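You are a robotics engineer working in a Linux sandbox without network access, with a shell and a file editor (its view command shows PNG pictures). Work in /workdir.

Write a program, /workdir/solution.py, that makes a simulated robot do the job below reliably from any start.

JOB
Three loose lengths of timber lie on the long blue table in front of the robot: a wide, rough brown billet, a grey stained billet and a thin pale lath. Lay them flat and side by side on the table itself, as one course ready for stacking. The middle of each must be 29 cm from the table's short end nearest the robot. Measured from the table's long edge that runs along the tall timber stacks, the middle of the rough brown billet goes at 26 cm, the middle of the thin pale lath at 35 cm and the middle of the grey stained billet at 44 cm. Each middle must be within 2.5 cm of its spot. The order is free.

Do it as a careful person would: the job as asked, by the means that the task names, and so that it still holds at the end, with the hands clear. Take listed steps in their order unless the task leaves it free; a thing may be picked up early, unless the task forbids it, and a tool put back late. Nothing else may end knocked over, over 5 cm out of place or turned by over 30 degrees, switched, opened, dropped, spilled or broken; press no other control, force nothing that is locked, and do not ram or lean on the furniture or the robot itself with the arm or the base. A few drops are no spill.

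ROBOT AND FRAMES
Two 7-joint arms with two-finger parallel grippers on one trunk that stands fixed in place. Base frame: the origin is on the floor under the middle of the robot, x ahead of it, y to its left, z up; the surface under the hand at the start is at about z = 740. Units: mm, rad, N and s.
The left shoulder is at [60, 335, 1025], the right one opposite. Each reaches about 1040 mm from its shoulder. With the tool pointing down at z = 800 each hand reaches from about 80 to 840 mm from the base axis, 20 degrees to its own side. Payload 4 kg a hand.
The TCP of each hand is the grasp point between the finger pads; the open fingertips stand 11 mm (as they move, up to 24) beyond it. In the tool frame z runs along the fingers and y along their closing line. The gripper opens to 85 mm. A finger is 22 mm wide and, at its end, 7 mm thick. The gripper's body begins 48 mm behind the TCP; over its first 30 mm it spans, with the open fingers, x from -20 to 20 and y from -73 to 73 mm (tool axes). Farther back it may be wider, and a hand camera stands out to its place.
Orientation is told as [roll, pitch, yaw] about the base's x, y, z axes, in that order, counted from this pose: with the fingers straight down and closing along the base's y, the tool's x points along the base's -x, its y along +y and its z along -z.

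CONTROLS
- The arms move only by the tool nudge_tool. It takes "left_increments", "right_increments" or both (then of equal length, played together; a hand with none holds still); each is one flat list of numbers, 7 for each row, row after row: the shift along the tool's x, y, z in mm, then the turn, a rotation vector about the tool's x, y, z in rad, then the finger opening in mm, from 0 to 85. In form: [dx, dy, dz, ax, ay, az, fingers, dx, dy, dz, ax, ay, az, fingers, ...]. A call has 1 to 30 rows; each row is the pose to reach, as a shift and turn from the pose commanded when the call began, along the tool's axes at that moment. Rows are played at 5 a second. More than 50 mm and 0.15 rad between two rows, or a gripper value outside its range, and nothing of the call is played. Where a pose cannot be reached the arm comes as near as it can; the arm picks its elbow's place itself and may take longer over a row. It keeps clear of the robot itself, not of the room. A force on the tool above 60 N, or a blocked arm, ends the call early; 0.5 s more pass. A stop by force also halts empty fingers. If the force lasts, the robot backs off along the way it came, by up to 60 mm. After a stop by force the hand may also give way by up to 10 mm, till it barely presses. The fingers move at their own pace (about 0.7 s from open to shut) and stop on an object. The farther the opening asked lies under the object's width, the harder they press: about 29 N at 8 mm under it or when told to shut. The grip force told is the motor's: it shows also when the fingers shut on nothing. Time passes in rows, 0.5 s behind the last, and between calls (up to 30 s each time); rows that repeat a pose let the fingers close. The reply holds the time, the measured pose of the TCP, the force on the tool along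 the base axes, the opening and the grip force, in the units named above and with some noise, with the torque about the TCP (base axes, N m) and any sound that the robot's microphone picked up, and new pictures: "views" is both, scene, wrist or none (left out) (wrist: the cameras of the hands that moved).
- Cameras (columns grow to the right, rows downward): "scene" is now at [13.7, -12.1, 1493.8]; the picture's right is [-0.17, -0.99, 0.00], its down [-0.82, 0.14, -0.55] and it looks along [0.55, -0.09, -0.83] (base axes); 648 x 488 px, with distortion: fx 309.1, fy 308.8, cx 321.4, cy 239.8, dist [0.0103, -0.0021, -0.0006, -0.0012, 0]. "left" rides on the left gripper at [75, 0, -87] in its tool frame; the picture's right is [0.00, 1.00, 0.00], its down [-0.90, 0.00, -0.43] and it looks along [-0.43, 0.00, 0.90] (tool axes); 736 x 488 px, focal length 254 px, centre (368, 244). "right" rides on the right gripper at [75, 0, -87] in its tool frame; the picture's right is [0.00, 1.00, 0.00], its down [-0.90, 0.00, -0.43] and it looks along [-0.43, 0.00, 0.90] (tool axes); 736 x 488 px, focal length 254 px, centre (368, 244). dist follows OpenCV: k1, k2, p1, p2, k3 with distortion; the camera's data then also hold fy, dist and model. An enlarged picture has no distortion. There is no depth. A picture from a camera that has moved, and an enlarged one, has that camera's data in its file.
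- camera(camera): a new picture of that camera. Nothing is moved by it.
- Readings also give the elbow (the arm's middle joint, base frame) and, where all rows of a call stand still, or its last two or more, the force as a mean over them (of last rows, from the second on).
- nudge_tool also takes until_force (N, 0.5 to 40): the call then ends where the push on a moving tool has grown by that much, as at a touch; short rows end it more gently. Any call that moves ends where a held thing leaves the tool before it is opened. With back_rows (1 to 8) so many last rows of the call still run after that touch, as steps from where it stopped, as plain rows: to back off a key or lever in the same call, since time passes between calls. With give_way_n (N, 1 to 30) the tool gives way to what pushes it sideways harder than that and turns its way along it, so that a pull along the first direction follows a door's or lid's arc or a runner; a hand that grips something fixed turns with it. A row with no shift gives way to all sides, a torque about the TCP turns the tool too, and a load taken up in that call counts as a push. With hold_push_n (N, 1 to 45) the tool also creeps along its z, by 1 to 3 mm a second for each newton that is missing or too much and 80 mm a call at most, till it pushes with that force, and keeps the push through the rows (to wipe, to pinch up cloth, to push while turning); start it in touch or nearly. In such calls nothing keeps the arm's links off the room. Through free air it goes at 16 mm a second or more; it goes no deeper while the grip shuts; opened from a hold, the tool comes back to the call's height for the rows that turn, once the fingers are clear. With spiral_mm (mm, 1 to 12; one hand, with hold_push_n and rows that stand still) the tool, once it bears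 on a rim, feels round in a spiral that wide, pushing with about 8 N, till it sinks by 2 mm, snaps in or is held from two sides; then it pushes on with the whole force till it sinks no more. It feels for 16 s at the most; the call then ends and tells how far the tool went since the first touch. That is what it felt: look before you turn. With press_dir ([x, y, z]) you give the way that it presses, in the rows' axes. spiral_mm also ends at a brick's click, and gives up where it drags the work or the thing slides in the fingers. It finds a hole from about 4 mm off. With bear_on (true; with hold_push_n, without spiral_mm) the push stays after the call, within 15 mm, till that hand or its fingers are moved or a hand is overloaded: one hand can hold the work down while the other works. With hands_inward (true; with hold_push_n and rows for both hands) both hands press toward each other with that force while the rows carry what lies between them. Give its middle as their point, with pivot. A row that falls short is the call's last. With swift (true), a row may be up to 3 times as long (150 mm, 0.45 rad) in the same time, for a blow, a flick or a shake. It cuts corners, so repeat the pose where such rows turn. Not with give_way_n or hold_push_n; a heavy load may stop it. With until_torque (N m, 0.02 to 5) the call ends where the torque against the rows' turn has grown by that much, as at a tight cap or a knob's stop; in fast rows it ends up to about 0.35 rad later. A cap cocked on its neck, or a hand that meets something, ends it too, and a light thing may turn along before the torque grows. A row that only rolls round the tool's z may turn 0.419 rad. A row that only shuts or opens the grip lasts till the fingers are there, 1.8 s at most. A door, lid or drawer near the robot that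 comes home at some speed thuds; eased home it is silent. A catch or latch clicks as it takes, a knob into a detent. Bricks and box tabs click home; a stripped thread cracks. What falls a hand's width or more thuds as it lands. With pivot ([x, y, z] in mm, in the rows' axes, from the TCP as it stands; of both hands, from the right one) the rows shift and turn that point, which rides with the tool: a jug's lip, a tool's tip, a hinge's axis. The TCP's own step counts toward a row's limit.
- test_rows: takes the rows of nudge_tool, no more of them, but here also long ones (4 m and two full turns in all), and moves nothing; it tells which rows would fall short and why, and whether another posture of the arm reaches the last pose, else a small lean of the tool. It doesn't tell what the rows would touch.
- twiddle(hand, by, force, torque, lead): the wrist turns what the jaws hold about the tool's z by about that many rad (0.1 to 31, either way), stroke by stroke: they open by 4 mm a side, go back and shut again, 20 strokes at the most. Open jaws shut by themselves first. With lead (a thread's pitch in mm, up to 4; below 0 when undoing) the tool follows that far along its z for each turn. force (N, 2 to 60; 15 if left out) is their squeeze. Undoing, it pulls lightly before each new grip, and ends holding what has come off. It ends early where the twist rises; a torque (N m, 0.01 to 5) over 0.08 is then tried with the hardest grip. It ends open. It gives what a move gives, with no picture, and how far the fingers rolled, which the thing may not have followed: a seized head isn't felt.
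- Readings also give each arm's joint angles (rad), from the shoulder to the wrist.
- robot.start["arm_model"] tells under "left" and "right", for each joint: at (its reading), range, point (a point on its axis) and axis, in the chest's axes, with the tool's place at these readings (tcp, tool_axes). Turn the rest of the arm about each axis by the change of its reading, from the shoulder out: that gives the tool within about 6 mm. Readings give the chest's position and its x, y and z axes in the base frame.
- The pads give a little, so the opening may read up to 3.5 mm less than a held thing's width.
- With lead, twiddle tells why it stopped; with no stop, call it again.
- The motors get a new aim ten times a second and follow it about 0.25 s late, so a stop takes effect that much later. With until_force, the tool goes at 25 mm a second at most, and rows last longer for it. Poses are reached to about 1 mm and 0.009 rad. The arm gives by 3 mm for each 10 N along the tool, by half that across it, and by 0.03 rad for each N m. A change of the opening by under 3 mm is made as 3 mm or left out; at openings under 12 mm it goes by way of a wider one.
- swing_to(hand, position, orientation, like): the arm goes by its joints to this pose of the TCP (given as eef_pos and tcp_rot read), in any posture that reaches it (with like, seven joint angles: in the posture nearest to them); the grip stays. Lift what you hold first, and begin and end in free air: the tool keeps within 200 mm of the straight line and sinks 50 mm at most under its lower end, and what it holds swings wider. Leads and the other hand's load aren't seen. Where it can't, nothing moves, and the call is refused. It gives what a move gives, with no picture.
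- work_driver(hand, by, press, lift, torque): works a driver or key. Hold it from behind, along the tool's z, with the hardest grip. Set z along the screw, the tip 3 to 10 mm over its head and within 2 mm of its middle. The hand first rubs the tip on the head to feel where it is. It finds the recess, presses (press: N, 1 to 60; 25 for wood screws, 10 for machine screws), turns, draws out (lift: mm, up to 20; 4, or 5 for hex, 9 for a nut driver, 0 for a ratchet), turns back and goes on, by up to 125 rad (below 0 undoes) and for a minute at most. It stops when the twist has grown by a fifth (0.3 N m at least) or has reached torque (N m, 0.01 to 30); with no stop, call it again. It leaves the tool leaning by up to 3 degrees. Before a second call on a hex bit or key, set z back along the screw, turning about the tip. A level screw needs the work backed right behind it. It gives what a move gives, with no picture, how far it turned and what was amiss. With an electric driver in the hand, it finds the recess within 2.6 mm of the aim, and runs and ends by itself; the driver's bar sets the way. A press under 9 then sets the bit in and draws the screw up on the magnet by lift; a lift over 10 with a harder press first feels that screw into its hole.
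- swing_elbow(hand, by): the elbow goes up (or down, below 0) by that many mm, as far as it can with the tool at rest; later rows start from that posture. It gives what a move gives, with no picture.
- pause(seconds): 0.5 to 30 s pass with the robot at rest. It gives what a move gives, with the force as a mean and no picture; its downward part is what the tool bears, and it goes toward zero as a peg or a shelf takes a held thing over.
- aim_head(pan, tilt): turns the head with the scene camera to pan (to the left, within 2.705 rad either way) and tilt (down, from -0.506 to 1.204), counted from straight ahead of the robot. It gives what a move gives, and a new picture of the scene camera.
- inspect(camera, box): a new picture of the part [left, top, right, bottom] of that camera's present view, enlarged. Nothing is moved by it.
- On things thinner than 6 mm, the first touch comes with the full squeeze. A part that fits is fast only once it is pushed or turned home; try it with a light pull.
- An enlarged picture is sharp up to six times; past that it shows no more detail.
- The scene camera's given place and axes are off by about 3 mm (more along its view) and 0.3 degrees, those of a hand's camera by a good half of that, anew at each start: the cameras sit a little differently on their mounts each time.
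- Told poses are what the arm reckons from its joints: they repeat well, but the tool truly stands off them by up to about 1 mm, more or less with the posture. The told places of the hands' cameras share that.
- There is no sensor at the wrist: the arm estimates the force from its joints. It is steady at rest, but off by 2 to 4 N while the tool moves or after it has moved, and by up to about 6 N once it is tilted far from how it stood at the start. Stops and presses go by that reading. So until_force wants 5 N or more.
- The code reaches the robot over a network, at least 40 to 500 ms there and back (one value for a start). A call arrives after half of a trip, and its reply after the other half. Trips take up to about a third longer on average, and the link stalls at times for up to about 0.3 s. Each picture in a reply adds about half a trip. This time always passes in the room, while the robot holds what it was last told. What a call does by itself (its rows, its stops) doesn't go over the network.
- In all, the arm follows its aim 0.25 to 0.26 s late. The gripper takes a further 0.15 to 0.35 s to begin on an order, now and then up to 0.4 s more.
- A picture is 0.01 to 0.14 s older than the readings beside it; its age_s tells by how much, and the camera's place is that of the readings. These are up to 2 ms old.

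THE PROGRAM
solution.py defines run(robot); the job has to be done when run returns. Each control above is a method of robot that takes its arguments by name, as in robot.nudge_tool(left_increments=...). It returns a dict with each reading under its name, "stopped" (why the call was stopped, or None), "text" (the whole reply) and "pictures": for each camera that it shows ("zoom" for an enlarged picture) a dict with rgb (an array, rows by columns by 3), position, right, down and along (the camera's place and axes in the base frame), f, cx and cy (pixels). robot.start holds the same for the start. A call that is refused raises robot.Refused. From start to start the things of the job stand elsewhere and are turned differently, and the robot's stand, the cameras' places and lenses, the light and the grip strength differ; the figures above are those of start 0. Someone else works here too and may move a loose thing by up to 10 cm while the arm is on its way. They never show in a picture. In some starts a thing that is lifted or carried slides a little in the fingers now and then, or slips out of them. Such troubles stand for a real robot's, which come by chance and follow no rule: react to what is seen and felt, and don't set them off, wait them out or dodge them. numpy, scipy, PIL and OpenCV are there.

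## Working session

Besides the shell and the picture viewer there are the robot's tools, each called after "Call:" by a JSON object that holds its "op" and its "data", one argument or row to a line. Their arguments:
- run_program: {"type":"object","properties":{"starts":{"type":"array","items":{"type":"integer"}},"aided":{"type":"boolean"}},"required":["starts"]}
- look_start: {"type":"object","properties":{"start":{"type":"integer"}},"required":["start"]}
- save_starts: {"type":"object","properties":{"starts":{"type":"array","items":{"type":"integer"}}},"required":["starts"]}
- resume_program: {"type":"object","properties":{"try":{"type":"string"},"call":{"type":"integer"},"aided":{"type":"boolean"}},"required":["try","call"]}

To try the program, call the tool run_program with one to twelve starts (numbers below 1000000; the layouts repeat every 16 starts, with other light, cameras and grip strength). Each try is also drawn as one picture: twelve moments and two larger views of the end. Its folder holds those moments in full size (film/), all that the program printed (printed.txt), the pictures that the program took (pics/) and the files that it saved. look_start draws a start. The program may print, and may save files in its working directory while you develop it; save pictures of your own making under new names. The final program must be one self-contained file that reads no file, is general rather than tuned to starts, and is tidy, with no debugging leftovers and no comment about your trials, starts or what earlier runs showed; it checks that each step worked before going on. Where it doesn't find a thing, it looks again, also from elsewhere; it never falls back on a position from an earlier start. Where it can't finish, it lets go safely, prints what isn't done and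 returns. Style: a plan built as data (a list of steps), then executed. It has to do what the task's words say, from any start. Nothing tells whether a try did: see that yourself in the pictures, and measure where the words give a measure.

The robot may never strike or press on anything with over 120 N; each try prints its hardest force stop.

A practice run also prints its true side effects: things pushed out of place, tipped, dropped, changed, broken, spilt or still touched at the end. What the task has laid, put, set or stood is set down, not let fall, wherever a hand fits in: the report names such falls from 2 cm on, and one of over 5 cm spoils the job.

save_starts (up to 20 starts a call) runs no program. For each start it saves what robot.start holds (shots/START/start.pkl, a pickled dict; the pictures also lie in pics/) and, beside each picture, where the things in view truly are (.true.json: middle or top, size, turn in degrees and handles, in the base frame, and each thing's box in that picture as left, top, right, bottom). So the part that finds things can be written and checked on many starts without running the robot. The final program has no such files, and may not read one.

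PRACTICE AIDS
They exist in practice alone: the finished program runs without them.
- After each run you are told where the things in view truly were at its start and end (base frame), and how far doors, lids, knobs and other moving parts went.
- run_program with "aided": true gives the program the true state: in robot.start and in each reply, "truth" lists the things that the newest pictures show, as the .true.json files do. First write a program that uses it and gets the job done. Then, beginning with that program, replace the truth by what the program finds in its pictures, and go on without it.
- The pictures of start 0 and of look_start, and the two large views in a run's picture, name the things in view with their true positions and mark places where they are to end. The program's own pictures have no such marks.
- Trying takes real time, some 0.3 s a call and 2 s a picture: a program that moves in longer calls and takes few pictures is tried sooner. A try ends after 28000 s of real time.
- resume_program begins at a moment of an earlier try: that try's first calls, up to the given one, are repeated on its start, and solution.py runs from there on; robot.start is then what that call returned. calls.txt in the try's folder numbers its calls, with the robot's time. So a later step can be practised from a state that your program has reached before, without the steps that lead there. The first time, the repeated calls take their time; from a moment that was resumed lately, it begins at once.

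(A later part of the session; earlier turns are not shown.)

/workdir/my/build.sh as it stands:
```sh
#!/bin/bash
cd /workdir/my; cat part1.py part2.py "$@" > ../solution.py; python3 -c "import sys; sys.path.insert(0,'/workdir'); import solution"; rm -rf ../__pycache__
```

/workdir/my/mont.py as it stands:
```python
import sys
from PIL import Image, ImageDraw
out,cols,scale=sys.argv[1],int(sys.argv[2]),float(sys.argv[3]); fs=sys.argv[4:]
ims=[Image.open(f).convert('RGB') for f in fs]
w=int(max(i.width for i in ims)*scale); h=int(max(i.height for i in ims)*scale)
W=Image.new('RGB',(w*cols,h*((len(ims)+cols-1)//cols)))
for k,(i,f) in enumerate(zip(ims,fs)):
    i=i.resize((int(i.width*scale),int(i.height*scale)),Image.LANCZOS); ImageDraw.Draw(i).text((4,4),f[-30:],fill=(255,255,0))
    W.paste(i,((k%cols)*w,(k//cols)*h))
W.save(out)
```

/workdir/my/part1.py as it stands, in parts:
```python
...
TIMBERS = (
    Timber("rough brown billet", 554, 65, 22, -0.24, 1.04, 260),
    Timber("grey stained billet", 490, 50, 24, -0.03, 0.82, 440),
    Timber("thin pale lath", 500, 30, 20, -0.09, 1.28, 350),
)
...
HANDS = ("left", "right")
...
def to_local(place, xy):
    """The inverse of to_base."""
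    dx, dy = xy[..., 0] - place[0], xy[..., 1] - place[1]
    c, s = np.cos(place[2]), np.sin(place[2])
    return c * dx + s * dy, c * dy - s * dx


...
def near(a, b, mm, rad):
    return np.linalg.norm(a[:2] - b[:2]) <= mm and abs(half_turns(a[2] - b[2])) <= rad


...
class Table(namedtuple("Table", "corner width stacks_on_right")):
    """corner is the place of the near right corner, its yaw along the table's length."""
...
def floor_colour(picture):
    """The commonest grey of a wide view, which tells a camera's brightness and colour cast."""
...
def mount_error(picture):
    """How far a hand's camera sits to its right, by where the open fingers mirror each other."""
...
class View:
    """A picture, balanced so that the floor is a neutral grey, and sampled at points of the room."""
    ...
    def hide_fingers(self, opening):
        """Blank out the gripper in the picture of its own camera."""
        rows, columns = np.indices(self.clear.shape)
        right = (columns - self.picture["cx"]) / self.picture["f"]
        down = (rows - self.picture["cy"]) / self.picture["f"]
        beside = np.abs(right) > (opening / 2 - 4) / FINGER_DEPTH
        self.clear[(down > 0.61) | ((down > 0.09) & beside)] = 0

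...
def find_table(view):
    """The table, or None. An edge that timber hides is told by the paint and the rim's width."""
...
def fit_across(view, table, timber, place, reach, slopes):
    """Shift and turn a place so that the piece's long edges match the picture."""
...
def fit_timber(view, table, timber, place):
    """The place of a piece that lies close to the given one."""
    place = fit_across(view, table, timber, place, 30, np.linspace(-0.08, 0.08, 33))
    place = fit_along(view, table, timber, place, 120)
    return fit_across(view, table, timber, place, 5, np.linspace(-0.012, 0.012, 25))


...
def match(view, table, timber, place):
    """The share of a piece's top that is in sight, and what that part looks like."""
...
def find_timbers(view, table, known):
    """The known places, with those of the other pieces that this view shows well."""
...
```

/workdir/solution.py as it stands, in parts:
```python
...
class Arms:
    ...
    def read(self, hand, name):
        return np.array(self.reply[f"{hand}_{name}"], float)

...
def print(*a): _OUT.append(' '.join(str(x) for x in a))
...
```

Call:
{"op": "run_program", "data": {
  "starts": [3010,3011,3012,3013,3014,3015],
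  "aided": false
}}

```text
start 3010: the program ran to its end; ended at 153 s after 73 calls; force stops 0; side effects: none; picture: runs/016_start3010/film.png
truly, at the start (base frame, mm): rough dark billet middle [485.0, -147.0, 751.0], turned 90.0 degrees; far table top top [420.0, 20.0, 740.0], turned 90.0 degrees; sticker lath middle [426.0, 174.0, 750.0], turned 90.0 degrees; stained billet middle [528.0, 313.0, 752.0], turned 90.0 degrees
truly, at the end (base frame, mm): rough dark billet middle [537.0, -65.0, 751.0], turned 90.0 degrees; far table top top [420.0, 20.0, 740.0], turned 90.0 degrees; sticker lath middle [538.0, 25.0, 750.0], turned 90.0 degrees; stained billet middle [539.0, 119.0, 752.0], turned 90.0 degrees
the events: {('approach', 2): 'displace', ('carry', 2): 'slip'}
the test displaces thin pale lath [428.5  172.38  -0.  ] to [386.08 123.46  -0.4 ]
the test event is over
planning anew: the thin pale lath is not under the hand
the test drops thin pale lath
the test event is over
planning anew: the thin pale lath has slipped out
done: the three pieces lie on their spots

start 3011: the program ran to its end; ended at 205 s after 87 calls; force stops 0; side effects: none; picture: runs/016_start3011/film.png
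truly, at the start (base frame, mm): rough dark billet middle [559.0, -281.0, 751.0], turned 90.0 degrees; far table top top [420.0, 20.0, 740.0], turned 90.0 degrees; sticker lath middle [561.0, 231.0, 750.0], turned 90.0 degrees; stained billet middle [465.0, 320.0, 752.0], turned 90.0 degrees
truly, at the end (base frame, mm): rough dark billet middle [534.0, -61.0, 751.0], turned 90.0 degrees; far table top top [420.0, 20.0, 740.0], turned 90.0 degrees; sticker lath middle [536.0, 27.0, 750.0], turned 90.0 degrees; stained billet middle [539.0, 121.0, 752.0], turned 89.0 degrees
the events: {('descend', 3): 'displace', ('carry', 1): 'slip'}
the test drops rough brown billet
the test event is over
planning anew: the rough brown billet has slipped out
the test displaces thin pale lath [568.97 223.82  -0.  ] to [608.68 213.85   0.23]
the test event is over
planning anew: the left hand was stopped: stopped in row 3 (left hand): the held thing left the tool; the commanded pose is now the measured one
done: the three pieces lie on their spots

start 3012: the program ran to its end; ended at 175 s after 79 calls; force stops 0; side effects: none; picture: runs/016_start3012/film.png
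truly, at the start (base frame, mm): rough dark billet middle [526.0, -335.0, 751.0], turned 90.0 degrees; far table top top [420.0, -80.0, 740.0], turned 90.0 degrees; sticker lath middle [557.0, 44.0, 750.0], turned 90.0 degrees; stained billet middle [574.0, 206.0, 752.0], turned 90.0 degrees
truly, at the end (base frame, mm): rough dark billet middle [537.0, -166.0, 751.0], turned 90.0 degrees; far table top top [420.0, -80.0, 740.0], turned 90.0 degrees; sticker lath middle [538.0, -74.0, 750.0], turned 90.0 degrees; stained billet middle [539.0, 15.0, 752.0], turned 90.0 degrees
the events: {('line_up', 1): 'displace', ('set_down', 3): 'slip'}
the test displaces rough brown billet [ 531.86 -339.73    0.  ] to [ 508.01 -364.64   -0.06]
the test event is over
planning anew: the rough brown billet is not where the survey saw it
the test drops grey stained billet
the test event is over
planning anew: the grey stained billet has slipped out
done: the three pieces lie on their spots

start 3013: the program ran to its end; ended at 203 s after 101 calls; force stops 0; side effects: none; picture: runs/016_start3013/film.png
truly, at the start (base frame, mm): rough dark billet middle [546.0, -299.0, 751.0], turned 90.0 degrees; far table top top [470.0, 20.0, 740.0], turned 90.0 degrees; sticker lath middle [748.0, 200.0, 750.0], turned 90.0 degrees; stained billet middle [626.0, 328.0, 752.0], turned 90.0 degrees
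truly, at the end (base frame, mm): rough dark billet middle [584.0, -67.0, 751.0], turned 90.0 degrees; far table top top [470.0, 20.0, 740.0], turned 90.0 degrees; sticker lath middle [588.0, 23.0, 750.0], turned 90.0 degrees; stained billet middle [589.0, 117.0, 752.0], turned 90.0 degrees
the events: {('descend', 3): 'displace', ('set_down', 3): 'slip'}
planning anew: the rough brown billet does not lie as planned
the test displaces thin pale lath [740.56 196.59   0.  ] to [672.16 178.92   0.  ]
the test event is over
planning anew: the thin pale lath has slipped out
the test drops thin pale lath
the test event is over
planning anew: the thin pale lath has slipped out
done: the three pieces lie on their spots

start 3014: the program ran to its end; ended at 184 s after 79 calls; force stops 0; side effects: none; picture: runs/016_start3014/film.png
truly, at the start (base frame, mm): rough dark billet middle [603.0, -329.0, 751.0], turned 90.0 degrees; far table top top [470.0, -30.0, 740.0], turned 90.0 degrees; sticker lath middle [532.0, 179.0, 750.0], turned 90.0 degrees; stained billet middle [606.0, 275.0, 752.0], turned 90.0 degrees
truly, at the end (base frame, mm): rough dark billet middle [587.0, -116.0, 751.0], turned 90.0 degrees; far table top top [470.0, -30.0, 740.0], turned 90.0 degrees; sticker lath middle [588.0, -26.0, 750.0], turned 90.0 degrees; stained billet middle [586.0, 69.0, 752.0], turned 90.0 degrees
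the events: {('line_up', 3): 'displace', ('set_down', 2): 'slip'}
the test drops thin pale lath
the test event is over
planning anew: the thin pale lath has slipped out
the test displaces grey stained billet [608.68 269.9   -0.01] to [642.42 259.49  -0.01]
the test event is over
planning anew: the grey stained billet is not where the survey saw it
done: the three pieces lie on their spots

start 3015: the program ran to its end; ended at 168 s after 84 calls; force stops 0; side effects: none; picture: runs/016_start3015/film.png
truly, at the start (base frame, mm): rough dark billet middle [451.0, -178.0, 751.0], turned 90.0 degrees; far table top top [420.0, -80.0, 740.0], turned 90.0 degrees; sticker lath middle [483.0, 6.0, 750.0], turned 90.0 degrees; stained billet middle [535.0, 223.0, 752.0], turned 90.0 degrees
truly, at the end (base frame, mm): rough dark billet middle [539.0, -165.0, 751.0], turned 90.0 degrees; far table top top [420.0, -80.0, 740.0], turned 90.0 degrees; sticker lath middle [540.0, -73.0, 750.0], turned 90.0 degrees; stained billet middle [541.0, 22.0, 752.0], turned 90.0 degrees
the events: {('descend', 2): 'displace', ('set_down', 1): 'slip'}
the test drops rough brown billet
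the test event is over
planning anew: the rough brown billet has slipped out
the test displaces rough brown billet [ 542.26 -166.53   -0.01] to [485.61 -84.91  -0.01]
the test event is over
planning anew: the fingers met something on their way down at the rough brown billet
done: the three pieces lie on their spots
```

```bash
cd /workdir/runs; cut -c1-200 016_start3013/out.txt | head -50; echo; grep -n -B12 -A12 'planning anew: the left' 016_start3011/out.txt | cut -c1-220
```

```text
the events: {('descend', 3): 'displace', ('set_down', 3): 'slip'}
    1 t2.4 survey left [449.4, 454.5, 1000.2] F[-1.7, -0.3, -0.3] o85.2 j7 2.679
    2 t5.0 survey right [449.5, -456.3, 999.7] F[1.4, 0.5, 1.7] o85.2 j7 2.991
SURVEY [ 292.66 -331.53    0.  ] 684 [('brown', [251.0, 38.9, 0.0]), ('stained', [327.0, 649.9, 0.0]), ('pale', [449.0, 526.9, 0.0])]
MOVE rough brown billet [290.33 260.29] descend
    4 t8.3 approach right [544.1, -291.0, 941.4] F[0.9, 1.0, 1.1] o85.2 j7 2.848
  found right 0.0 [ 551.56 -297.4    -0.  ] target [590.25 -75.88   0.  ] open None
    5 t10.4 line_up right [551.5, -297.6, 810.0] F[-0.9, -0.3, 1.4] o85.2 j7 2.789
  found right 0.0 [ 551.56 -297.9    -0.  ] target [590.25 -75.88   0.  ] open 85.0
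    6 t11.6 descend right [551.6, -297.6, 795.9] F[1.2, -1.4, 2.0] o85.2 j7 2.779
    7 t14.2 descend right [551.3, -298.6, 760.4] F[0.6, 1.6, 0.1] o85.2 j7 2.744
    8 t16.3 grip right [551.3, -298.6, 760.4] F[0.8, 1.7, 0.6] o65.5 j7 2.744
    9 t17.9 lift right [551.3, -297.7, 795.6] F[1.3, 0.1, -5.4] o65.5 j7 2.777
    10 t20.7 carry right [588.9, -75.5, 794.8] F[2.3, 0.1, -3.7] o65.5 j7 2.494
    11 t23.5 set_down right [591.1, -75.5, 765.9] F[1.1, -0.7, -2.3] o65.2 j7 2.477 STOP stopped in row 10 (right hand): the force on the tool changed by as much as was asked; the commanded pose now 
    12 t24.7 set_down right [591.1, -75.6, 765.9] F[-0.8, -2.8, 9.0] o65.2 j7 2.477
    13 t27.0 release right [591.1, -75.7, 766.0] F[1.2, -0.4, 1.4] o85.2 j7 2.477
    14 t28.6 survey right [590.7, -75.7, 823.1] F[1.3, 0.9, 0.3] o85.2 j7 2.491
    15 t30.0 survey right [563.9, -88.3, 930.7] F[2.0, -0.3, -0.7] o85.2 j7 2.506
    16 t32.8 survey right [450.3, -454.6, 1000.4] F[1.3, 0.4, 0.6] o85.2 j7 3.004
SURVEY [ 292.47 -327.34    0.  ] 680 [('brown', [291.0, 248.7, 0.6]), ('stained', [326.0, 646.1, 0.0]), ('pale', [449.0, 523.1, 0.1])]
planning anew: the rough brown billet does not lie as planned
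MOVE rough brown billet [288.83 258.95] descend
    18 t37.6 approach right [583.3, -78.0, 941.0] F[-0.1, -0.8, 1.9] o85.2 j7 2.519
  found right 0.0 [590.   -76.14   0.  ] target [587.81 -65.87   0.  ] open 85.0
    19 t39.7 line_up right [591.2, -76.9, 810.4] F[2.1, 0.3, 1.0] o85.2 j7 2.484
  found right 0.0 [590.   -75.64   0.  ] target [587.81 -65.87   0.  ] open 85.0
    20 t41.1 descend right [589.3, -74.7, 795.6] F[1.1, 0.3, 1.5] o85.2 j7 2.47
    21 t43.7 descend right [590.0, -75.9, 761.0] F[1.5, -1.7, 2.4] o85.2 j7 2.454
    22 t45.8 grip right [590.1, -75.9, 761.2] F[1.0, -1.1, 1.7] o65.2 j7 2.461
    23 t47.4 lift right [590.1, -75.6, 794.2] F[1.2, -0.2, -4.4] o65.2 j7 2.466
    24 t48.4 carry right [588.1, -65.6, 796.2] F[0.0, -1.7, -4.6] o65.2 j7 2.452
    25 t51.2 set_down right [588.1, -66.3, 761.2] F[2.1, 1.5, 0.8] o65.2 j7 2.445
    26 t53.5 release right [588.0, -66.6, 761.3] F[1.7, 0.9, 2.6] o85.2 j7 2.447
    27 t55.1 survey right [588.1, -66.0, 828.1] F[0.9, 0.2, 0.4] o85.2 j7 2.464
    28 t56.5 survey right [561.3, -79.8, 930.4] F[1.0, -0.2, 1.1] o85.2 j7 2.482
    29 t59.3 survey right [449.5, -454.4, 1001.2] F[1.5, 1.7, 1.9] o85.2 j7 2.995
SURVEY [ 292.46 -327.28    0.  ] 680 [('brown', [289.0, 258.1, 0.6]), ('stained', [326.0, 646.1, 0.0]), ('pale', [449.0, 523.1, 0.1])]
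MOVE thin pale lath [288.83 348.59] descend
    31 t63.9 approach left [722.6, 197.4, 946.5] F[-1.2, 2.4, -0.1] o85.2 j7 2.653
  found left 0.1 [750.56 198.6    0.  ] target [590.68  23.83   0.  ] open 85.0
    32 t66.0 line_up left [745.8, 198.0, 816.6] F[-0.1, 0.2, 0.3] o52.5 j7 2.613
  found left 0.1 [750.55 199.6    0.  ] target [590.68  23.83   0.  ] open 52.0
    33 t67.1 survey left [746.0, 198.1, 830.5] F[-1.1, -1.4, -0.5] o52.5 j7 2.623
    34 t68.5 survey left [711.1, 205.4, 930.3] F[-1.3, 0.5, 0.2] o52.5 j7 2.615
    35 t71.4 survey left [449.9, 455.1, 999.1] F[-0.6, -0.2, -2.4] o85.2 j7 2.69
SURVEY [ 292.46 -327.31    0.  ] 680 [('brown', [289.0, 258.2, 0.6]), ('stained', [326.0, 646.1, 0.0]), ('pale', [449.0, 523.1, 0.1])]
the test displaces thin pale lath [740.56 196.59   0.  ] to [672.16 178.92   0.  ]
MOVE thin pale lath [380.57 505.57] descend
    37 t76.5 approach left [722.8, 197.9, 946.2] F[-2.2, 1.6, 0.4] o85.2 j7 2.653

61-    46 t114.8 release left [603.7, 220.5, 765.0] F[-2.3, 0.5, 1.3] o52.5 j7 2.044
62-    47 t116.7 release left [604.0, 221.1, 830.0] F[-1.8, 0.3, -0.7] o52.5 j7 2.096
63-    48 t118.3 release left [575.7, 226.5, 930.2] F[-0.7, 0.2, 0.5] o52.5 j7 2.128
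64-    49 t120.8 release left [450.2, 455.2, 999.6] F[-0.6, 1.0, 0.1] o85.1 j7 2.428
65-    50 t123.3 release left [564.6, 229.8, 938.7] F[-1.3, 0.2, -0.7] o52.5 j7 2.32
66-    51 t125.2 release left [564.0, 230.6, 815.9] F[-0.6, 0.2, 0.7] o52.5 j7 2.199
67-the test event is over
68-    52 t126.4 descend left [563.5, 231.4, 801.2] F[-1.7, 1.5, 1.4] o52.5 j7 2.199
69-    53 t129.1 descend left [563.8, 230.9, 779.7] F[-2.5, 0.0, 3.5] o52.9 j7 2.182 STOP stopped in row 9 (left hand): the force on the tool changed by as much as was asked; the commanded pose now li
70-    54 t131.5 descend left [564.8, 229.6, 768.0] F[-2.2, -1.3, 5.5] o55.9 j7 2.164
71-    55 t134.1 grip left [564.8, 230.0, 768.3] F[-0.9, -1.4, 7.0] o26.6 j7 2.155
72-    56 t135.2 lift left [563.6, 233.2, 781.9] F[-1.5, 0.6, 0.6] o14.8 j7 2.169 STOP stopped in row 3 (left hand): the held thing left the tool; the commanded pose is now the measured one
73:planning anew: the left hand was stopped: stopped in row 3 (left hand): the held thing left the tool; the commanded pose is now the measured one
74-    58 t138.7 survey left [564.1, 232.6, 828.3] F[-1.3, 0.2, -0.9] o0.0 j7 2.217
75-    59 t140.4 survey left [538.7, 238.2, 929.9] F[-0.3, 0.7, 1.2] o0.0 j7 2.276
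76-    60 t142.9 survey left [449.7, 455.3, 1000.3] F[-0.6, -0.8, 0.3] o84.7 j7 2.445
77-SURVEY [ 253.47 -332.28   -0.  ] 685 [('brown', [291.0, 264.9, 0.2]), ('stained', [215.0, 640.8, 0.1]), ('pale', [356.5, 551.6, 12.4])]
78-MOVE thin pale lath [290.71 350.86] descend
79-    62 t147.6 approach left [612.2, 218.3, 945.7] F[-0.2, -1.4, 1.1] o84.7 j7 2.213
80-  found left 0.0 [606.26 227.96   0.22] target [539.94  27.43  -0.  ] open 52.0
81-    63 t150.0 line_up left [606.2, 229.2, 816.2] F[0.2, -0.4, 1.0] o52.2 j7 2.098
82-  found left 0.0 [606.47 226.98   0.22] target [539.94  27.43  -0.  ] open 52.0
83-    64 t151.9 descend left [606.8, 227.0, 801.0] F[-2.6, 0.5, 0.6] o52.2 j7 2.091
84-    65 t154.7 descend left [606.0, 226.9, 766.9] F[0.4, 0.7, 0.1] o52.2 j7 2.072
85-    66 t156.5 grip left [606.0, 227.0, 767.1] F[-0.8, 0.6, 0.5] o30.0 j7 2.072
```

```bash
cd /workdir/my; ./build.sh; cd ..; python3 -m pyflakes solution.py 2>&1 | head; awk 'length>110' solution.py; wc -l solution.py; python3 - <<'E'
import ast,re
s=open('/workdir/solution.py').read(); t=ast.parse(s)
names=set()
for n in ast.walk(t):
    if isinstance(n,(ast.FunctionDef,ast.ClassDef)): names.add(n.name)
    if isinstance(n,ast.Name) and isinstance(n.ctx,ast.Store): names.add(n.id)
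    if isinstance(n,ast.Attribute) and isinstance(n.ctx,ast.Store): names.add(n.attr)
    if isinstance(n,ast.arg): names.add(n.arg)
print([n for n in sorted(names) if len(re.findall(r'\b'+n+r'\b',s))<2])
print(re.findall(r'.*(?:open\(|import |truth|pickle|trial|debug).*',s))
E
grep -n -i 'start' solution.py; md5sum solution.py
```

```text
python3.13: No module named pyflakes
851 solution.py
[]
['from collections import namedtuple', 'import cv2', 'import numpy as np', 'from scipy.ndimage import gaussian_filter1d', 'from scipy.optimize import least_squares', 'from scipy.spatial.transform import Rotation']
219:        for start, end, radius in zip(joints, joints[1:], (75, 70, 90)):
220:            for column, row, depth in zip(*self.project(np.linspace(start, end, 14))):
381:    starts = shifts + reach
382:    scores = total[starts + int(round(front - back))] - total[starts] - 0.15 * np.abs(shifts)
547:        self.reply = robot.start
548:        pictures = robot.start["pictures"]
398155841df73e6a043d9058ada698f5  solution.py
```

Call:
{"op": "run_program", "data": {
  "starts": [5008,5009,5010,5011,5012,5013,5014,5015,5016,5017,5018,5019],
  "aided": false
}}

```text
start 5008: the program ran to its end; ended at 89 s after 42 calls; force stops 0; side effects: none; picture: runs/017_start5008/film.png
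truly, at the start (base frame, mm): rough dark billet middle [566.0, -313.0, 751.0], turned 90.0 degrees; far table top top [420.0, -80.0, 740.0], turned 90.0 degrees; sticker lath middle [559.0, 114.0, 750.0], turned 90.0 degrees; stained billet middle [490.0, 229.0, 752.0], turned 90.0 degrees
truly, at the end (base frame, mm): rough dark billet middle [535.0, -165.0, 751.0], turned 90.0 degrees; far table top top [420.0, -80.0, 740.0], turned 90.0 degrees; sticker lath middle [539.0, -74.0, 750.0], turned 90.0 degrees; stained billet middle [542.0, 19.0, 752.0], turned 91.0 degrees
done: the three pieces lie on their spots

start 5009: the program ran to its end; ended at 99 s after 42 calls; force stops 0; side effects: none; picture: runs/017_start5009/film.png
truly, at the start (base frame, mm): rough dark billet middle [451.0, -235.0, 751.0], turned 90.0 degrees; far table top top [420.0, 20.0, 740.0], turned 90.0 degrees; sticker lath middle [444.0, 192.0, 750.0], turned 90.0 degrees; stained billet middle [486.0, 328.0, 752.0], turned 90.0 degrees
truly, at the end (base frame, mm): rough dark billet middle [536.0, -66.0, 751.0], turned 90.0 degrees; far table top top [420.0, 20.0, 740.0], turned 90.0 degrees; sticker lath middle [537.0, 24.0, 750.0], turned 90.0 degrees; stained billet middle [540.0, 117.0, 752.0], turned 90.0 degrees
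done: the three pieces lie on their spots

start 5010: the program ran to its end; ended at 82 s after 42 calls; force stops 0; side effects: none; picture: runs/017_start5010/film.png
truly, at the start (base frame, mm): rough dark billet middle [485.0, -147.0, 751.0], turned 90.0 degrees; far table top top [420.0, 20.0, 740.0], turned 90.0 degrees; sticker lath middle [426.0, 174.0, 750.0], turned 90.0 degrees; stained billet middle [528.0, 313.0, 752.0], turned 90.0 degrees
truly, at the end (base frame, mm): rough dark billet middle [536.0, -63.0, 751.0], turned 90.0 degrees; far table top top [420.0, 20.0, 740.0], turned 90.0 degrees; sticker lath middle [539.0, 25.0, 750.0], turned 90.0 degrees; stained billet middle [540.0, 119.0, 752.0], turned 90.0 degrees
done: the three pieces lie on their spots

start 5011: the program ran to its end; ended at 92 s after 44 calls; force stops 0; side effects: none; picture: runs/017_start5011/film.png
truly, at the start (base frame, mm): rough dark billet middle [559.0, -281.0, 751.0], turned 90.0 degrees; far table top top [420.0, 20.0, 740.0], turned 90.0 degrees; sticker lath middle [561.0, 231.0, 750.0], turned 90.0 degrees; stained billet middle [465.0, 320.0, 752.0], turned 90.0 degrees
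truly, at the end (base frame, mm): rough dark billet middle [536.0, -68.0, 751.0], turned 90.0 degrees; far table top top [420.0, 20.0, 740.0], turned 90.0 degrees; sticker lath middle [541.0, 29.0, 750.0], turned 90.0 degrees; stained billet middle [545.0, 122.0, 752.0], turned 90.0 degrees
done: the three pieces lie on their spots

start 5012: the program ran to its end; ended at 86 s after 42 calls; force stops 0; side effects: none; picture: runs/017_start5012/film.png
truly, at the start (base frame, mm): rough dark billet middle [526.0, -335.0, 751.0], turned 90.0 degrees; far table top top [420.0, -80.0, 740.0], turned 90.0 degrees; sticker lath middle [557.0, 44.0, 750.0], turned 90.0 degrees; stained billet middle [574.0, 206.0, 752.0], turned 90.0 degrees
truly, at the end (base frame, mm): rough dark billet middle [535.0, -166.0, 751.0], turned 90.0 degrees; far table top top [420.0, -80.0, 740.0], turned 90.0 degrees; sticker lath middle [536.0, -74.0, 750.0], turned 90.0 degrees; stained billet middle [535.0, 20.0, 752.0], turned 90.0 degrees
done: the three pieces lie on their spots

start 5013: the program ran to its end; ended at 111 s after 55 calls; force stops 0; side effects: none; picture: runs/017_start5013/film.png
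truly, at the start (base frame, mm): rough dark billet middle [546.0, -299.0, 751.0], turned 90.0 degrees; far table top top [470.0, 20.0, 740.0], turned 90.0 degrees; sticker lath middle [748.0, 200.0, 750.0], turned 90.0 degrees; stained billet middle [626.0, 328.0, 752.0], turned 90.0 degrees
truly, at the end (base frame, mm): rough dark billet middle [583.0, -65.0, 751.0], turned 90.0 degrees; far table top top [470.0, 20.0, 740.0], turned 90.0 degrees; sticker lath middle [589.0, 25.0, 750.0], turned 90.0 degrees; stained billet middle [587.0, 120.0, 752.0], turned 90.0 degrees
planning anew: the rough brown billet does not lie as planned
done: the three pieces lie on their spots

start 5014: the program ran to its end; ended at 84 s after 42 calls; force stops 0; side effects: none; picture: runs/017_start5014/film.png
truly, at the start (base frame, mm): rough dark billet middle [603.0, -329.0, 751.0], turned 90.0 degrees; far table top top [470.0, -30.0, 740.0], turned 90.0 degrees; sticker lath middle [532.0, 179.0, 750.0], turned 90.0 degrees; stained billet middle [606.0, 275.0, 752.0], turned 90.0 degrees
truly, at the end (base frame, mm): rough dark billet middle [584.0, -118.0, 751.0], turned 90.0 degrees; far table top top [470.0, -30.0, 740.0], turned 90.0 degrees; sticker lath middle [590.0, -24.0, 750.0], turned 90.0 degrees; stained billet middle [590.0, 69.0, 752.0], turned 90.0 degrees
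done: the three pieces lie on their spots

start 5015: the program ran to its end; ended at 85 s after 42 calls; force stops 0; side effects: none; picture: runs/017_start5015/film.png
truly, at the start (base frame, mm): rough dark billet middle [451.0, -178.0, 751.0], turned 90.0 degrees; far table top top [420.0, -80.0, 740.0], turned 90.0 degrees; sticker lath middle [483.0, 6.0, 750.0], turned 90.0 degrees; stained billet middle [535.0, 223.0, 752.0], turned 90.0 degrees
truly, at the end (base frame, mm): rough dark billet middle [537.0, -163.0, 751.0], turned 90.0 degrees; far table top top [420.0, -80.0, 740.0], turned 90.0 degrees; sticker lath middle [537.0, -72.0, 750.0], turned 90.0 degrees; stained billet middle [538.0, 20.0, 752.0], turned 90.0 degrees
done: the three pieces lie on their spots

start 5016: the program ran to its end; ended at 92 s after 43 calls; force stops 0; side effects: none; picture: runs/017_start5016/film.png
truly, at the start (base frame, mm): rough dark billet middle [529.0, -245.0, 751.0], turned 90.0 degrees; far table top top [420.0, -30.0, 740.0], turned 90.0 degrees; sticker lath middle [506.0, 145.0, 750.0], turned 90.0 degrees; stained billet middle [578.0, 273.0, 752.0], turned 90.0 degrees
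truly, at the end (base frame, mm): rough dark billet middle [533.0, -115.0, 751.0], turned 90.0 degrees; far table top top [420.0, -30.0, 740.0], turned 90.0 degrees; sticker lath middle [540.0, -23.0, 750.0], turned 90.0 degrees; stained billet middle [538.0, 70.0, 752.0], turned 90.0 degrees
done: the three pieces lie on their spots

start 5017: the program ran to its end; ended at 90 s after 42 calls; force stops 0; side effects: none; picture: runs/017_start5017/film.png
truly, at the start (base frame, mm): rough dark billet middle [485.0, -208.0, 751.0], turned 90.0 degrees; far table top top [420.0, -30.0, 740.0], turned 90.0 degrees; sticker lath middle [547.0, 124.0, 750.0], turned 90.0 degrees; stained billet middle [505.0, 266.0, 752.0], turned 90.0 degrees
truly, at the end (base frame, mm): rough dark billet middle [532.0, -115.0, 751.0], turned 91.0 degrees; far table top top [420.0, -30.0, 740.0], turned 90.0 degrees; sticker lath middle [539.0, -24.0, 750.0], turned 90.0 degrees; stained billet middle [540.0, 69.0, 752.0], turned 90.0 degrees
done: the three pieces lie on their spots

start 5018: the program ran to its end; ended at 101 s after 45 calls; force stops 0; side effects: none; picture: runs/017_start5018/film.png
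truly, at the start (base frame, mm): rough dark billet middle [470.0, -274.0, 751.0], turned 90.0 degrees; far table top top [370.0, -30.0, 740.0], turned 90.0 degrees; sticker lath middle [505.0, 181.0, 750.0], turned 90.0 degrees; stained billet middle [498.0, 279.0, 752.0], turned 90.0 degrees
truly, at the end (base frame, mm): rough dark billet middle [491.0, -111.0, 751.0], turned 89.0 degrees; far table top top [370.0, -30.0, 740.0], turned 90.0 degrees; sticker lath middle [488.0, -23.0, 750.0], turned 90.0 degrees; stained billet middle [489.0, 70.0, 752.0], turned 90.0 degrees
planning anew: the rough brown billet is not where the survey saw it
done: the three pieces lie on their spots

start 5019: the program ran to its end; ended at 94 s after 42 calls; force stops 0; side effects: none; picture: runs/017_start5019/film.png
truly, at the start (base frame, mm): rough dark billet middle [566.0, -209.0, 751.0], turned 90.0 degrees; far table top top [420.0, -30.0, 740.0], turned 90.0 degrees; sticker lath middle [525.0, 164.0, 750.0], turned 90.0 degrees; stained billet middle [482.0, 269.0, 752.0], turned 90.0 degrees
truly, at the end (base frame, mm): rough dark billet middle [536.0, -115.0, 751.0], turned 90.0 degrees; far table top top [420.0, -30.0, 740.0], turned 90.0 degrees; sticker lath middle [538.0, -24.0, 750.0], turned 90.0 degrees; stained billet middle [542.0, 70.0, 752.0], turned 90.0 degrees
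done: the three pieces lie on their spots
```

```bash
cd /workdir/runs/017_start5018; cat calls.txt | cut -c1-160 | head -30; ls pics; cat printed.txt
```

```text
1 2.1 s nudge_tool
2 4.9 s nudge_tool
3 6.4 s aim_head
4 9.1 s nudge_tool
5 11.3 s nudge_tool
6 12.6 s aim_head
7 15.3 s nudge_tool
8 17.8 s nudge_tool
9 19.5 s nudge_tool
10 22.3 s nudge_tool
11 24.7 s nudge_tool
12 26.5 s nudge_tool
13 28.9 s nudge_tool
14 31.7 s nudge_tool
15 34.4 s nudge_tool
16 36.2 s nudge_tool
17 37.8 s nudge_tool
18 40.6 s nudge_tool
19 41.9 s aim_head
20 45.3 s nudge_tool
21 47.7 s nudge_tool
22 49.5 s nudge_tool
23 52.3 s nudge_tool
24 54.1 s nudge_tool
25 55.9 s nudge_tool
26 58.7 s nudge_tool
27 61.5 s nudge_tool
28 63.1 s nudge_tool
29 65.0 s nudge_tool
30 66.6 s nudge_tool
000_left.json
000_left.png
000_right.json
000_right.png
000_scene.json
000_scene.png
003_scene.json
003_scene.png
004_right.json
004_right.png
006_scene.json
006_scene.png
007_right.json
007_right.png
008_right.json
008_right.png
008_scene.json
008_scene.png
022_scene.json
022_scene.png
023_left.json
023_left.png
024_left.json
024_left.png
024_scene.json
024_scene.png
038_scene.json
038_scene.png
039_left.json
039_left.png
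040_left.json
040_left.png
040_scene.json
040_scene.png
054_scene.json
054_scene.png
planning anew: the rough brown billet is not where the survey saw it
done: the three pieces lie on their spots
```

View /workdir/runs/017_start5018/film.png

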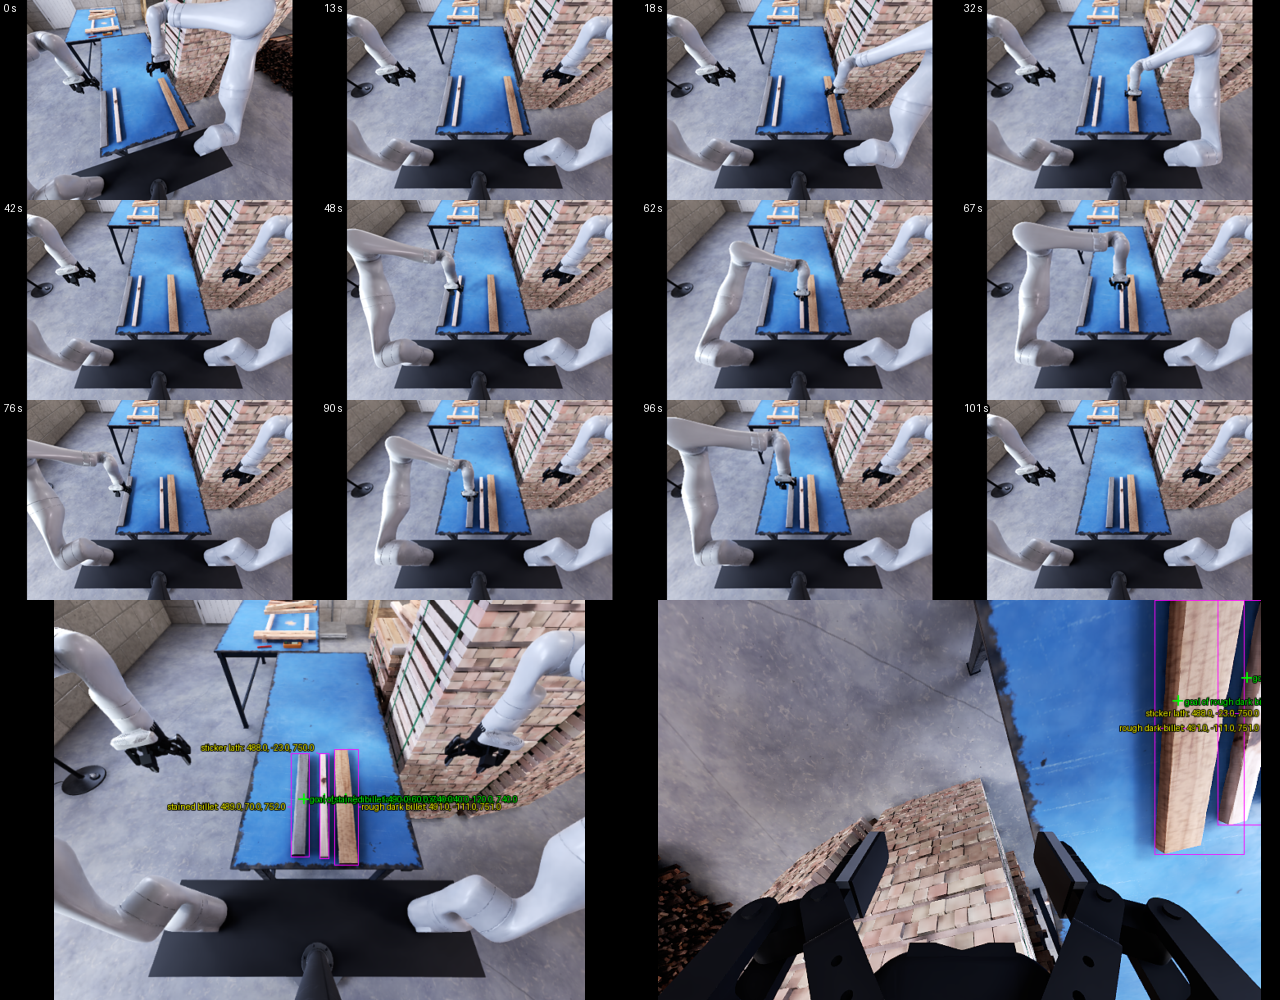

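```bash
cd /workdir/my; cat ../runs/017_start5018/pics/004_right.json; echo; cat > rp.py <<'E'
import json,sys
from PIL import Image
exec(open('/workdir/my/part1.py').read())
np.set_printoptions(precision=3,suppress=True,linewidth=200)
def pic(d,n):
    j=json.load(open(f'{d}/pics/{n}.json')); j['rgb']=np.array(Image.open(f'{d}/pics/{n}.png').convert('RGB')); return j
if __name__=='__main__':
    d='/workdir/runs/017_start5018'
    fs=floor_colour(pic(d,'000_scene')); fr=floor_colour(pic(d,'000_right')); me=mount_error(pic(d,'000_right')); print(fs,fr,me)
    for s,w in (('003_scene','004_right'),('006_scene','007_right')):
        v=View(pic(d,s),fs); T=find_table(v); P=find_timbers(v,T,{}); print(T,[(t.name,p) for t,p in P.items()])
        v=View(pic(d,w),fr,me); v.hide_fingers(85); B=TIMBERS[0]; f=fit_timber(v,T,B,P[B]); print('wrist',f,f-P[B],match(v,T,B,f))
E
python3 rp.py; python3 mont.py a.png 2 1 ../runs/017_start5018/pics/{003_scene,006_scene,004_right,007_right}.png
```

```text
{"position": [388.7, -272.6, 1027.6], "right": [0.0005, 1.0, 0.0056], "down": [0.9046, -0.0028, 0.4261], "along": [0.4261, 0.0048, -0.9046], "f": 254.2, "cx": 368.0, "cy": 244.0, "age_s": 0.031}
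[148.312 162.875 194.375] [165.562 164.625 179.375] 4.720692368214005
Table(corner=array([ 197.639, -370.358,   -0.002]), width=np.float64(673.9091261047213), stacks_on_right=np.True_) [('rough brown billet', array([ 462.79 , -271.808,   -0.002])), ('grey stained billet', array([493.621, 271.145,  -0.007])), ('thin pale lath', array([502.478, 177.631,  -0.002]))]
wrist [ 516.795 -268.891   -0.002] [54.005  2.917  0.   ] Match(in_sight=np.float64(0.9037037037037037), is_timber=np.True_, right_colour=np.False_)
Table(corner=array([ 197.673, -370.37 ,   -0.001]), width=np.float64(673.8651392409015), stacks_on_right=np.True_) [('rough brown billet', array([ 462.816, -271.821,   -0.001])), ('grey stained billet', array([493.601, 270.635,  -0.006])), ('thin pale lath', array([501.467, 177.623,  -0.001]))]
wrist [ 476.821 -268.842   -0.001] [14.004  2.98   0.   ] Match(in_sight=np.float64(0.8296296296296296), is_timber=np.True_, right_colour=np.False_)
```

View /workdir/my/a.png

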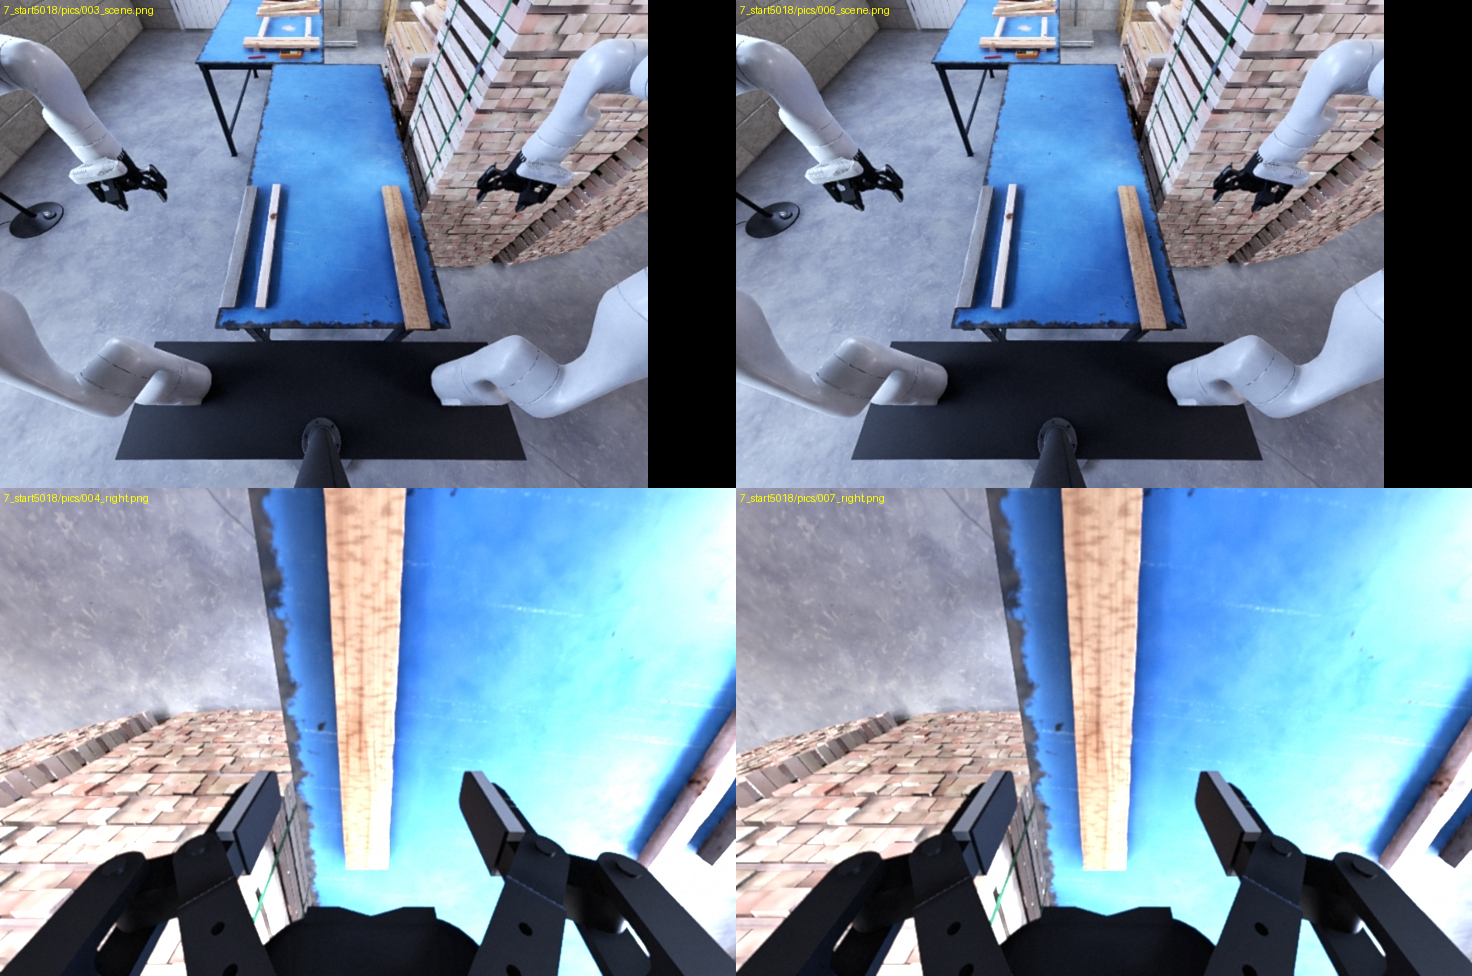

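```bash
cd /workdir/my; cat > ev9.py <<'E'
# replay the hand-camera measurements from the pics of plain runs
import glob,os,re,pickle
from rp import *
def seq(d):
    g={}
    for f in sorted(glob.glob(d+'/pics/*.png')):
        n,c=os.path.basename(f)[:-4].split('_'); g.setdefault(n,[]).append(c)
    return g
def over(p,k):
    if k==1: return p
    return dict(p,rgb=np.clip(np.asarray(p['rgb'],np.float32)*k,0,255).astype(np.uint8))
if __name__=='__main__':
  K=float(sys.argv[2]); R=[]
  cache=pickle.load(open('surv.pkl','rb')) if os.path.exists('surv.pkl') else {}
  for d in sorted(sum((glob.glob('/workdir/runs/'+g) for g in sys.argv[1].split(',')),[])):
    g=seq(d); fl={c:floor_colour(over(pic(d,'000_'+c),1 if c=='scene' else K)) for c in('scene','left','right')}
    me={h:mount_error(pic(d,'000_'+h)) for h in HANDS}; P=None
    for n,cs in g.items():
        if n=='000': continue
        if cs==['scene']:
            if (d,n) not in cache:
                v=View(pic(d,n+'_scene'),fl['scene']); T=find_table(v)
                cache[d,n]=(tuple(T),{tuple(t):p for t,p in find_timbers(v,T,{}).items()}) if T else None
            if cache[d,n]: T=Table(*cache[d,n][0]); P={[u for u in TIMBERS if u.name==t[0]][0]:p for t,p in cache[d,n][1].items()}
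        elif P:
            h=[c for c in cs if c!='scene'][0]; p=over(pic(d,f'{n}_{h}'),K); v=View(p,fl[h],me[h])
            if len(cs)==1:
                v.hide_fingers(85); t=min(P,key=lambda t:abs(P[t][1]-p['position'][1]))
                f=fit_timber(v,T,t,P[t]); m=match(v,T,t,f); e=np.array([*to_local(P[t],f),np.degrees(f[2]-P[t][2])]); R.append(e)
                if not m.is_timber or not near(f,P[t],20,0.03): print(os.path.basename(d),n,h,t.name,e,m.is_timber,fl[h])
            else:
                v.hide_fingers(min(85,t.width+22)); f2=fit_across(v,T,t,f,30,np.linspace(-.06,.06,41))
                if not(match(v,T,t,f2).is_timber and near(f2,f,6,.025)): print('  line_up',os.path.basename(d),n,h,t.name,f2-f,match(v,T,t,f2).is_timber)
  pickle.dump(cache,open('surv.pkl','wb'))
  R=np.array(R); print(len(R),'mean',R.mean(0),'std',R.std(0),'max',np.abs(R).max(0))
E
time python3 ev9.py '004*,005*,006*,015*,017*' 1; python3 ev9.py '004*,005*,006*,015*,017*' 1.25 | tail -50
```

```text
Traceback (most recent call last):
  File "/workdir/my/ev9.py", line 26, in <module>
    h=[c for c in cs if c!='scene'][0]; p=over(pic(d,f'{n}_{h}'),K); v=View(p,fl[h],me[h])
                                                                              ~~^^^
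KeyError: 'zoom'

real	0m0.876s
user	0m1.113s
sys	0m0.085s
Traceback (most recent call last):
  File "/workdir/my/ev9.py", line 26, in <module>
    h=[c for c in cs if c!='scene'][0]; p=over(pic(d,f'{n}_{h}'),K); v=View(p,fl[h],me[h])
                                                                              ~~^^^
KeyError: 'zoom'
```

```bash
cd /workdir/my; ls ../runs/004_start6/pics ../runs/005_start0/pics ../runs/006_start1001/pics | tr '\n' ' '; time python3 ev9.py '006*,015*,017*' 1; python3 ev9.py '006*,015*,017*' 1.25 | tail -50
```

```text
../runs/004_start6/pics: 000_left.json 000_left.png 000_right.json 000_right.png 000_scene.json 000_scene.png 002_scene.json 002_scene.png 003_zoom.json 003_zoom.png 004_right.json 004_right.png 004_scene.json 004_scene.png 005_right.json 005_right.png 005_scene.json 005_scene.png 008_right.json 008_right.png 008_scene.json 008_scene.png 009_right.json 009_right.png 009_scene.json 009_scene.png 013_right.json 013_right.png 013_scene.json 013_scene.png 015_zoom.json 015_zoom.png 016_left.json 016_left.png 016_scene.json 016_scene.png 017_left.json 017_left.png 017_scene.json 017_scene.png 020_left.json 020_left.png 020_scene.json 020_scene.png 021_left.json 021_left.png 021_scene.json 021_scene.png 025_left.json 025_left.png 025_scene.json 025_scene.png 027_zoom.json 027_zoom.png 028_left.json 028_left.png 028_scene.json 028_scene.png 029_left.json 029_left.png 029_scene.json 029_scene.png 032_left.json 032_left.png 032_scene.json 032_scene.png 033_left.json 033_left.png 033_scene.json 033_scene.png 036_left.json 036_left.png 036_scene.json 036_scene.png 038_zoom.json 038_zoom.png  ../runs/005_start0/pics: 000_left.json 000_left.png 000_right.json 000_right.png 000_scene.json 000_scene.png 003_scene.json 003_scene.png 004_right.json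 004_right.png 005_right.json 005_right.png 005_scene.json 005_scene.png 019_scene.json 019_scene.png 020_left.json 020_left.png 021_left.json 021_left.png 021_scene.json 021_scene.png 035_scene.json 035_scene.png 036_left.json 036_left.png 037_left.json 037_left.png 037_scene.json 037_scene.png 051_scene.json 051_scene.png  ../runs/006_start1001/pics: 000_left.json 000_left.png 000_right.json 000_right.png 000_scene.json 000_scene.png 003_scene.json 003_scene.png 004_right.json 004_right.png 005_right.json 005_right.png 005_scene.json 005_scene.png 019_scene.json 019_scene.png 020_left.json 020_left.png 021_left.json 021_left.png 021_scene.json 021_scene.png 035_scene.json 035_scene.png 036_left.json 036_left.png 037_left.json 037_left.png 037_scene.json 037_scene.png 051_scene.json 051_scene.png 017_start5018 004 right rough brown billet [54.  3.  0.] True [165.562 164.625 179.375]
113 mean [1.416 0.993 0.098] std [7.116 4.502 0.237] max [54.    13.985  0.859]
017_start5018 004 right rough brown billet [53.997  3.27   0.286] True [256. 256. 256.]
017_start5018 007 right rough brown billet [50.997  3.255  0.286] True [256. 256. 256.]
113 mean [2.088 1.007 0.101] std [8.395 4.511 0.233] max [53.997 13.985  0.859]
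real	1m14.622s
user	1m26.714s
sys	0m7.426s
```

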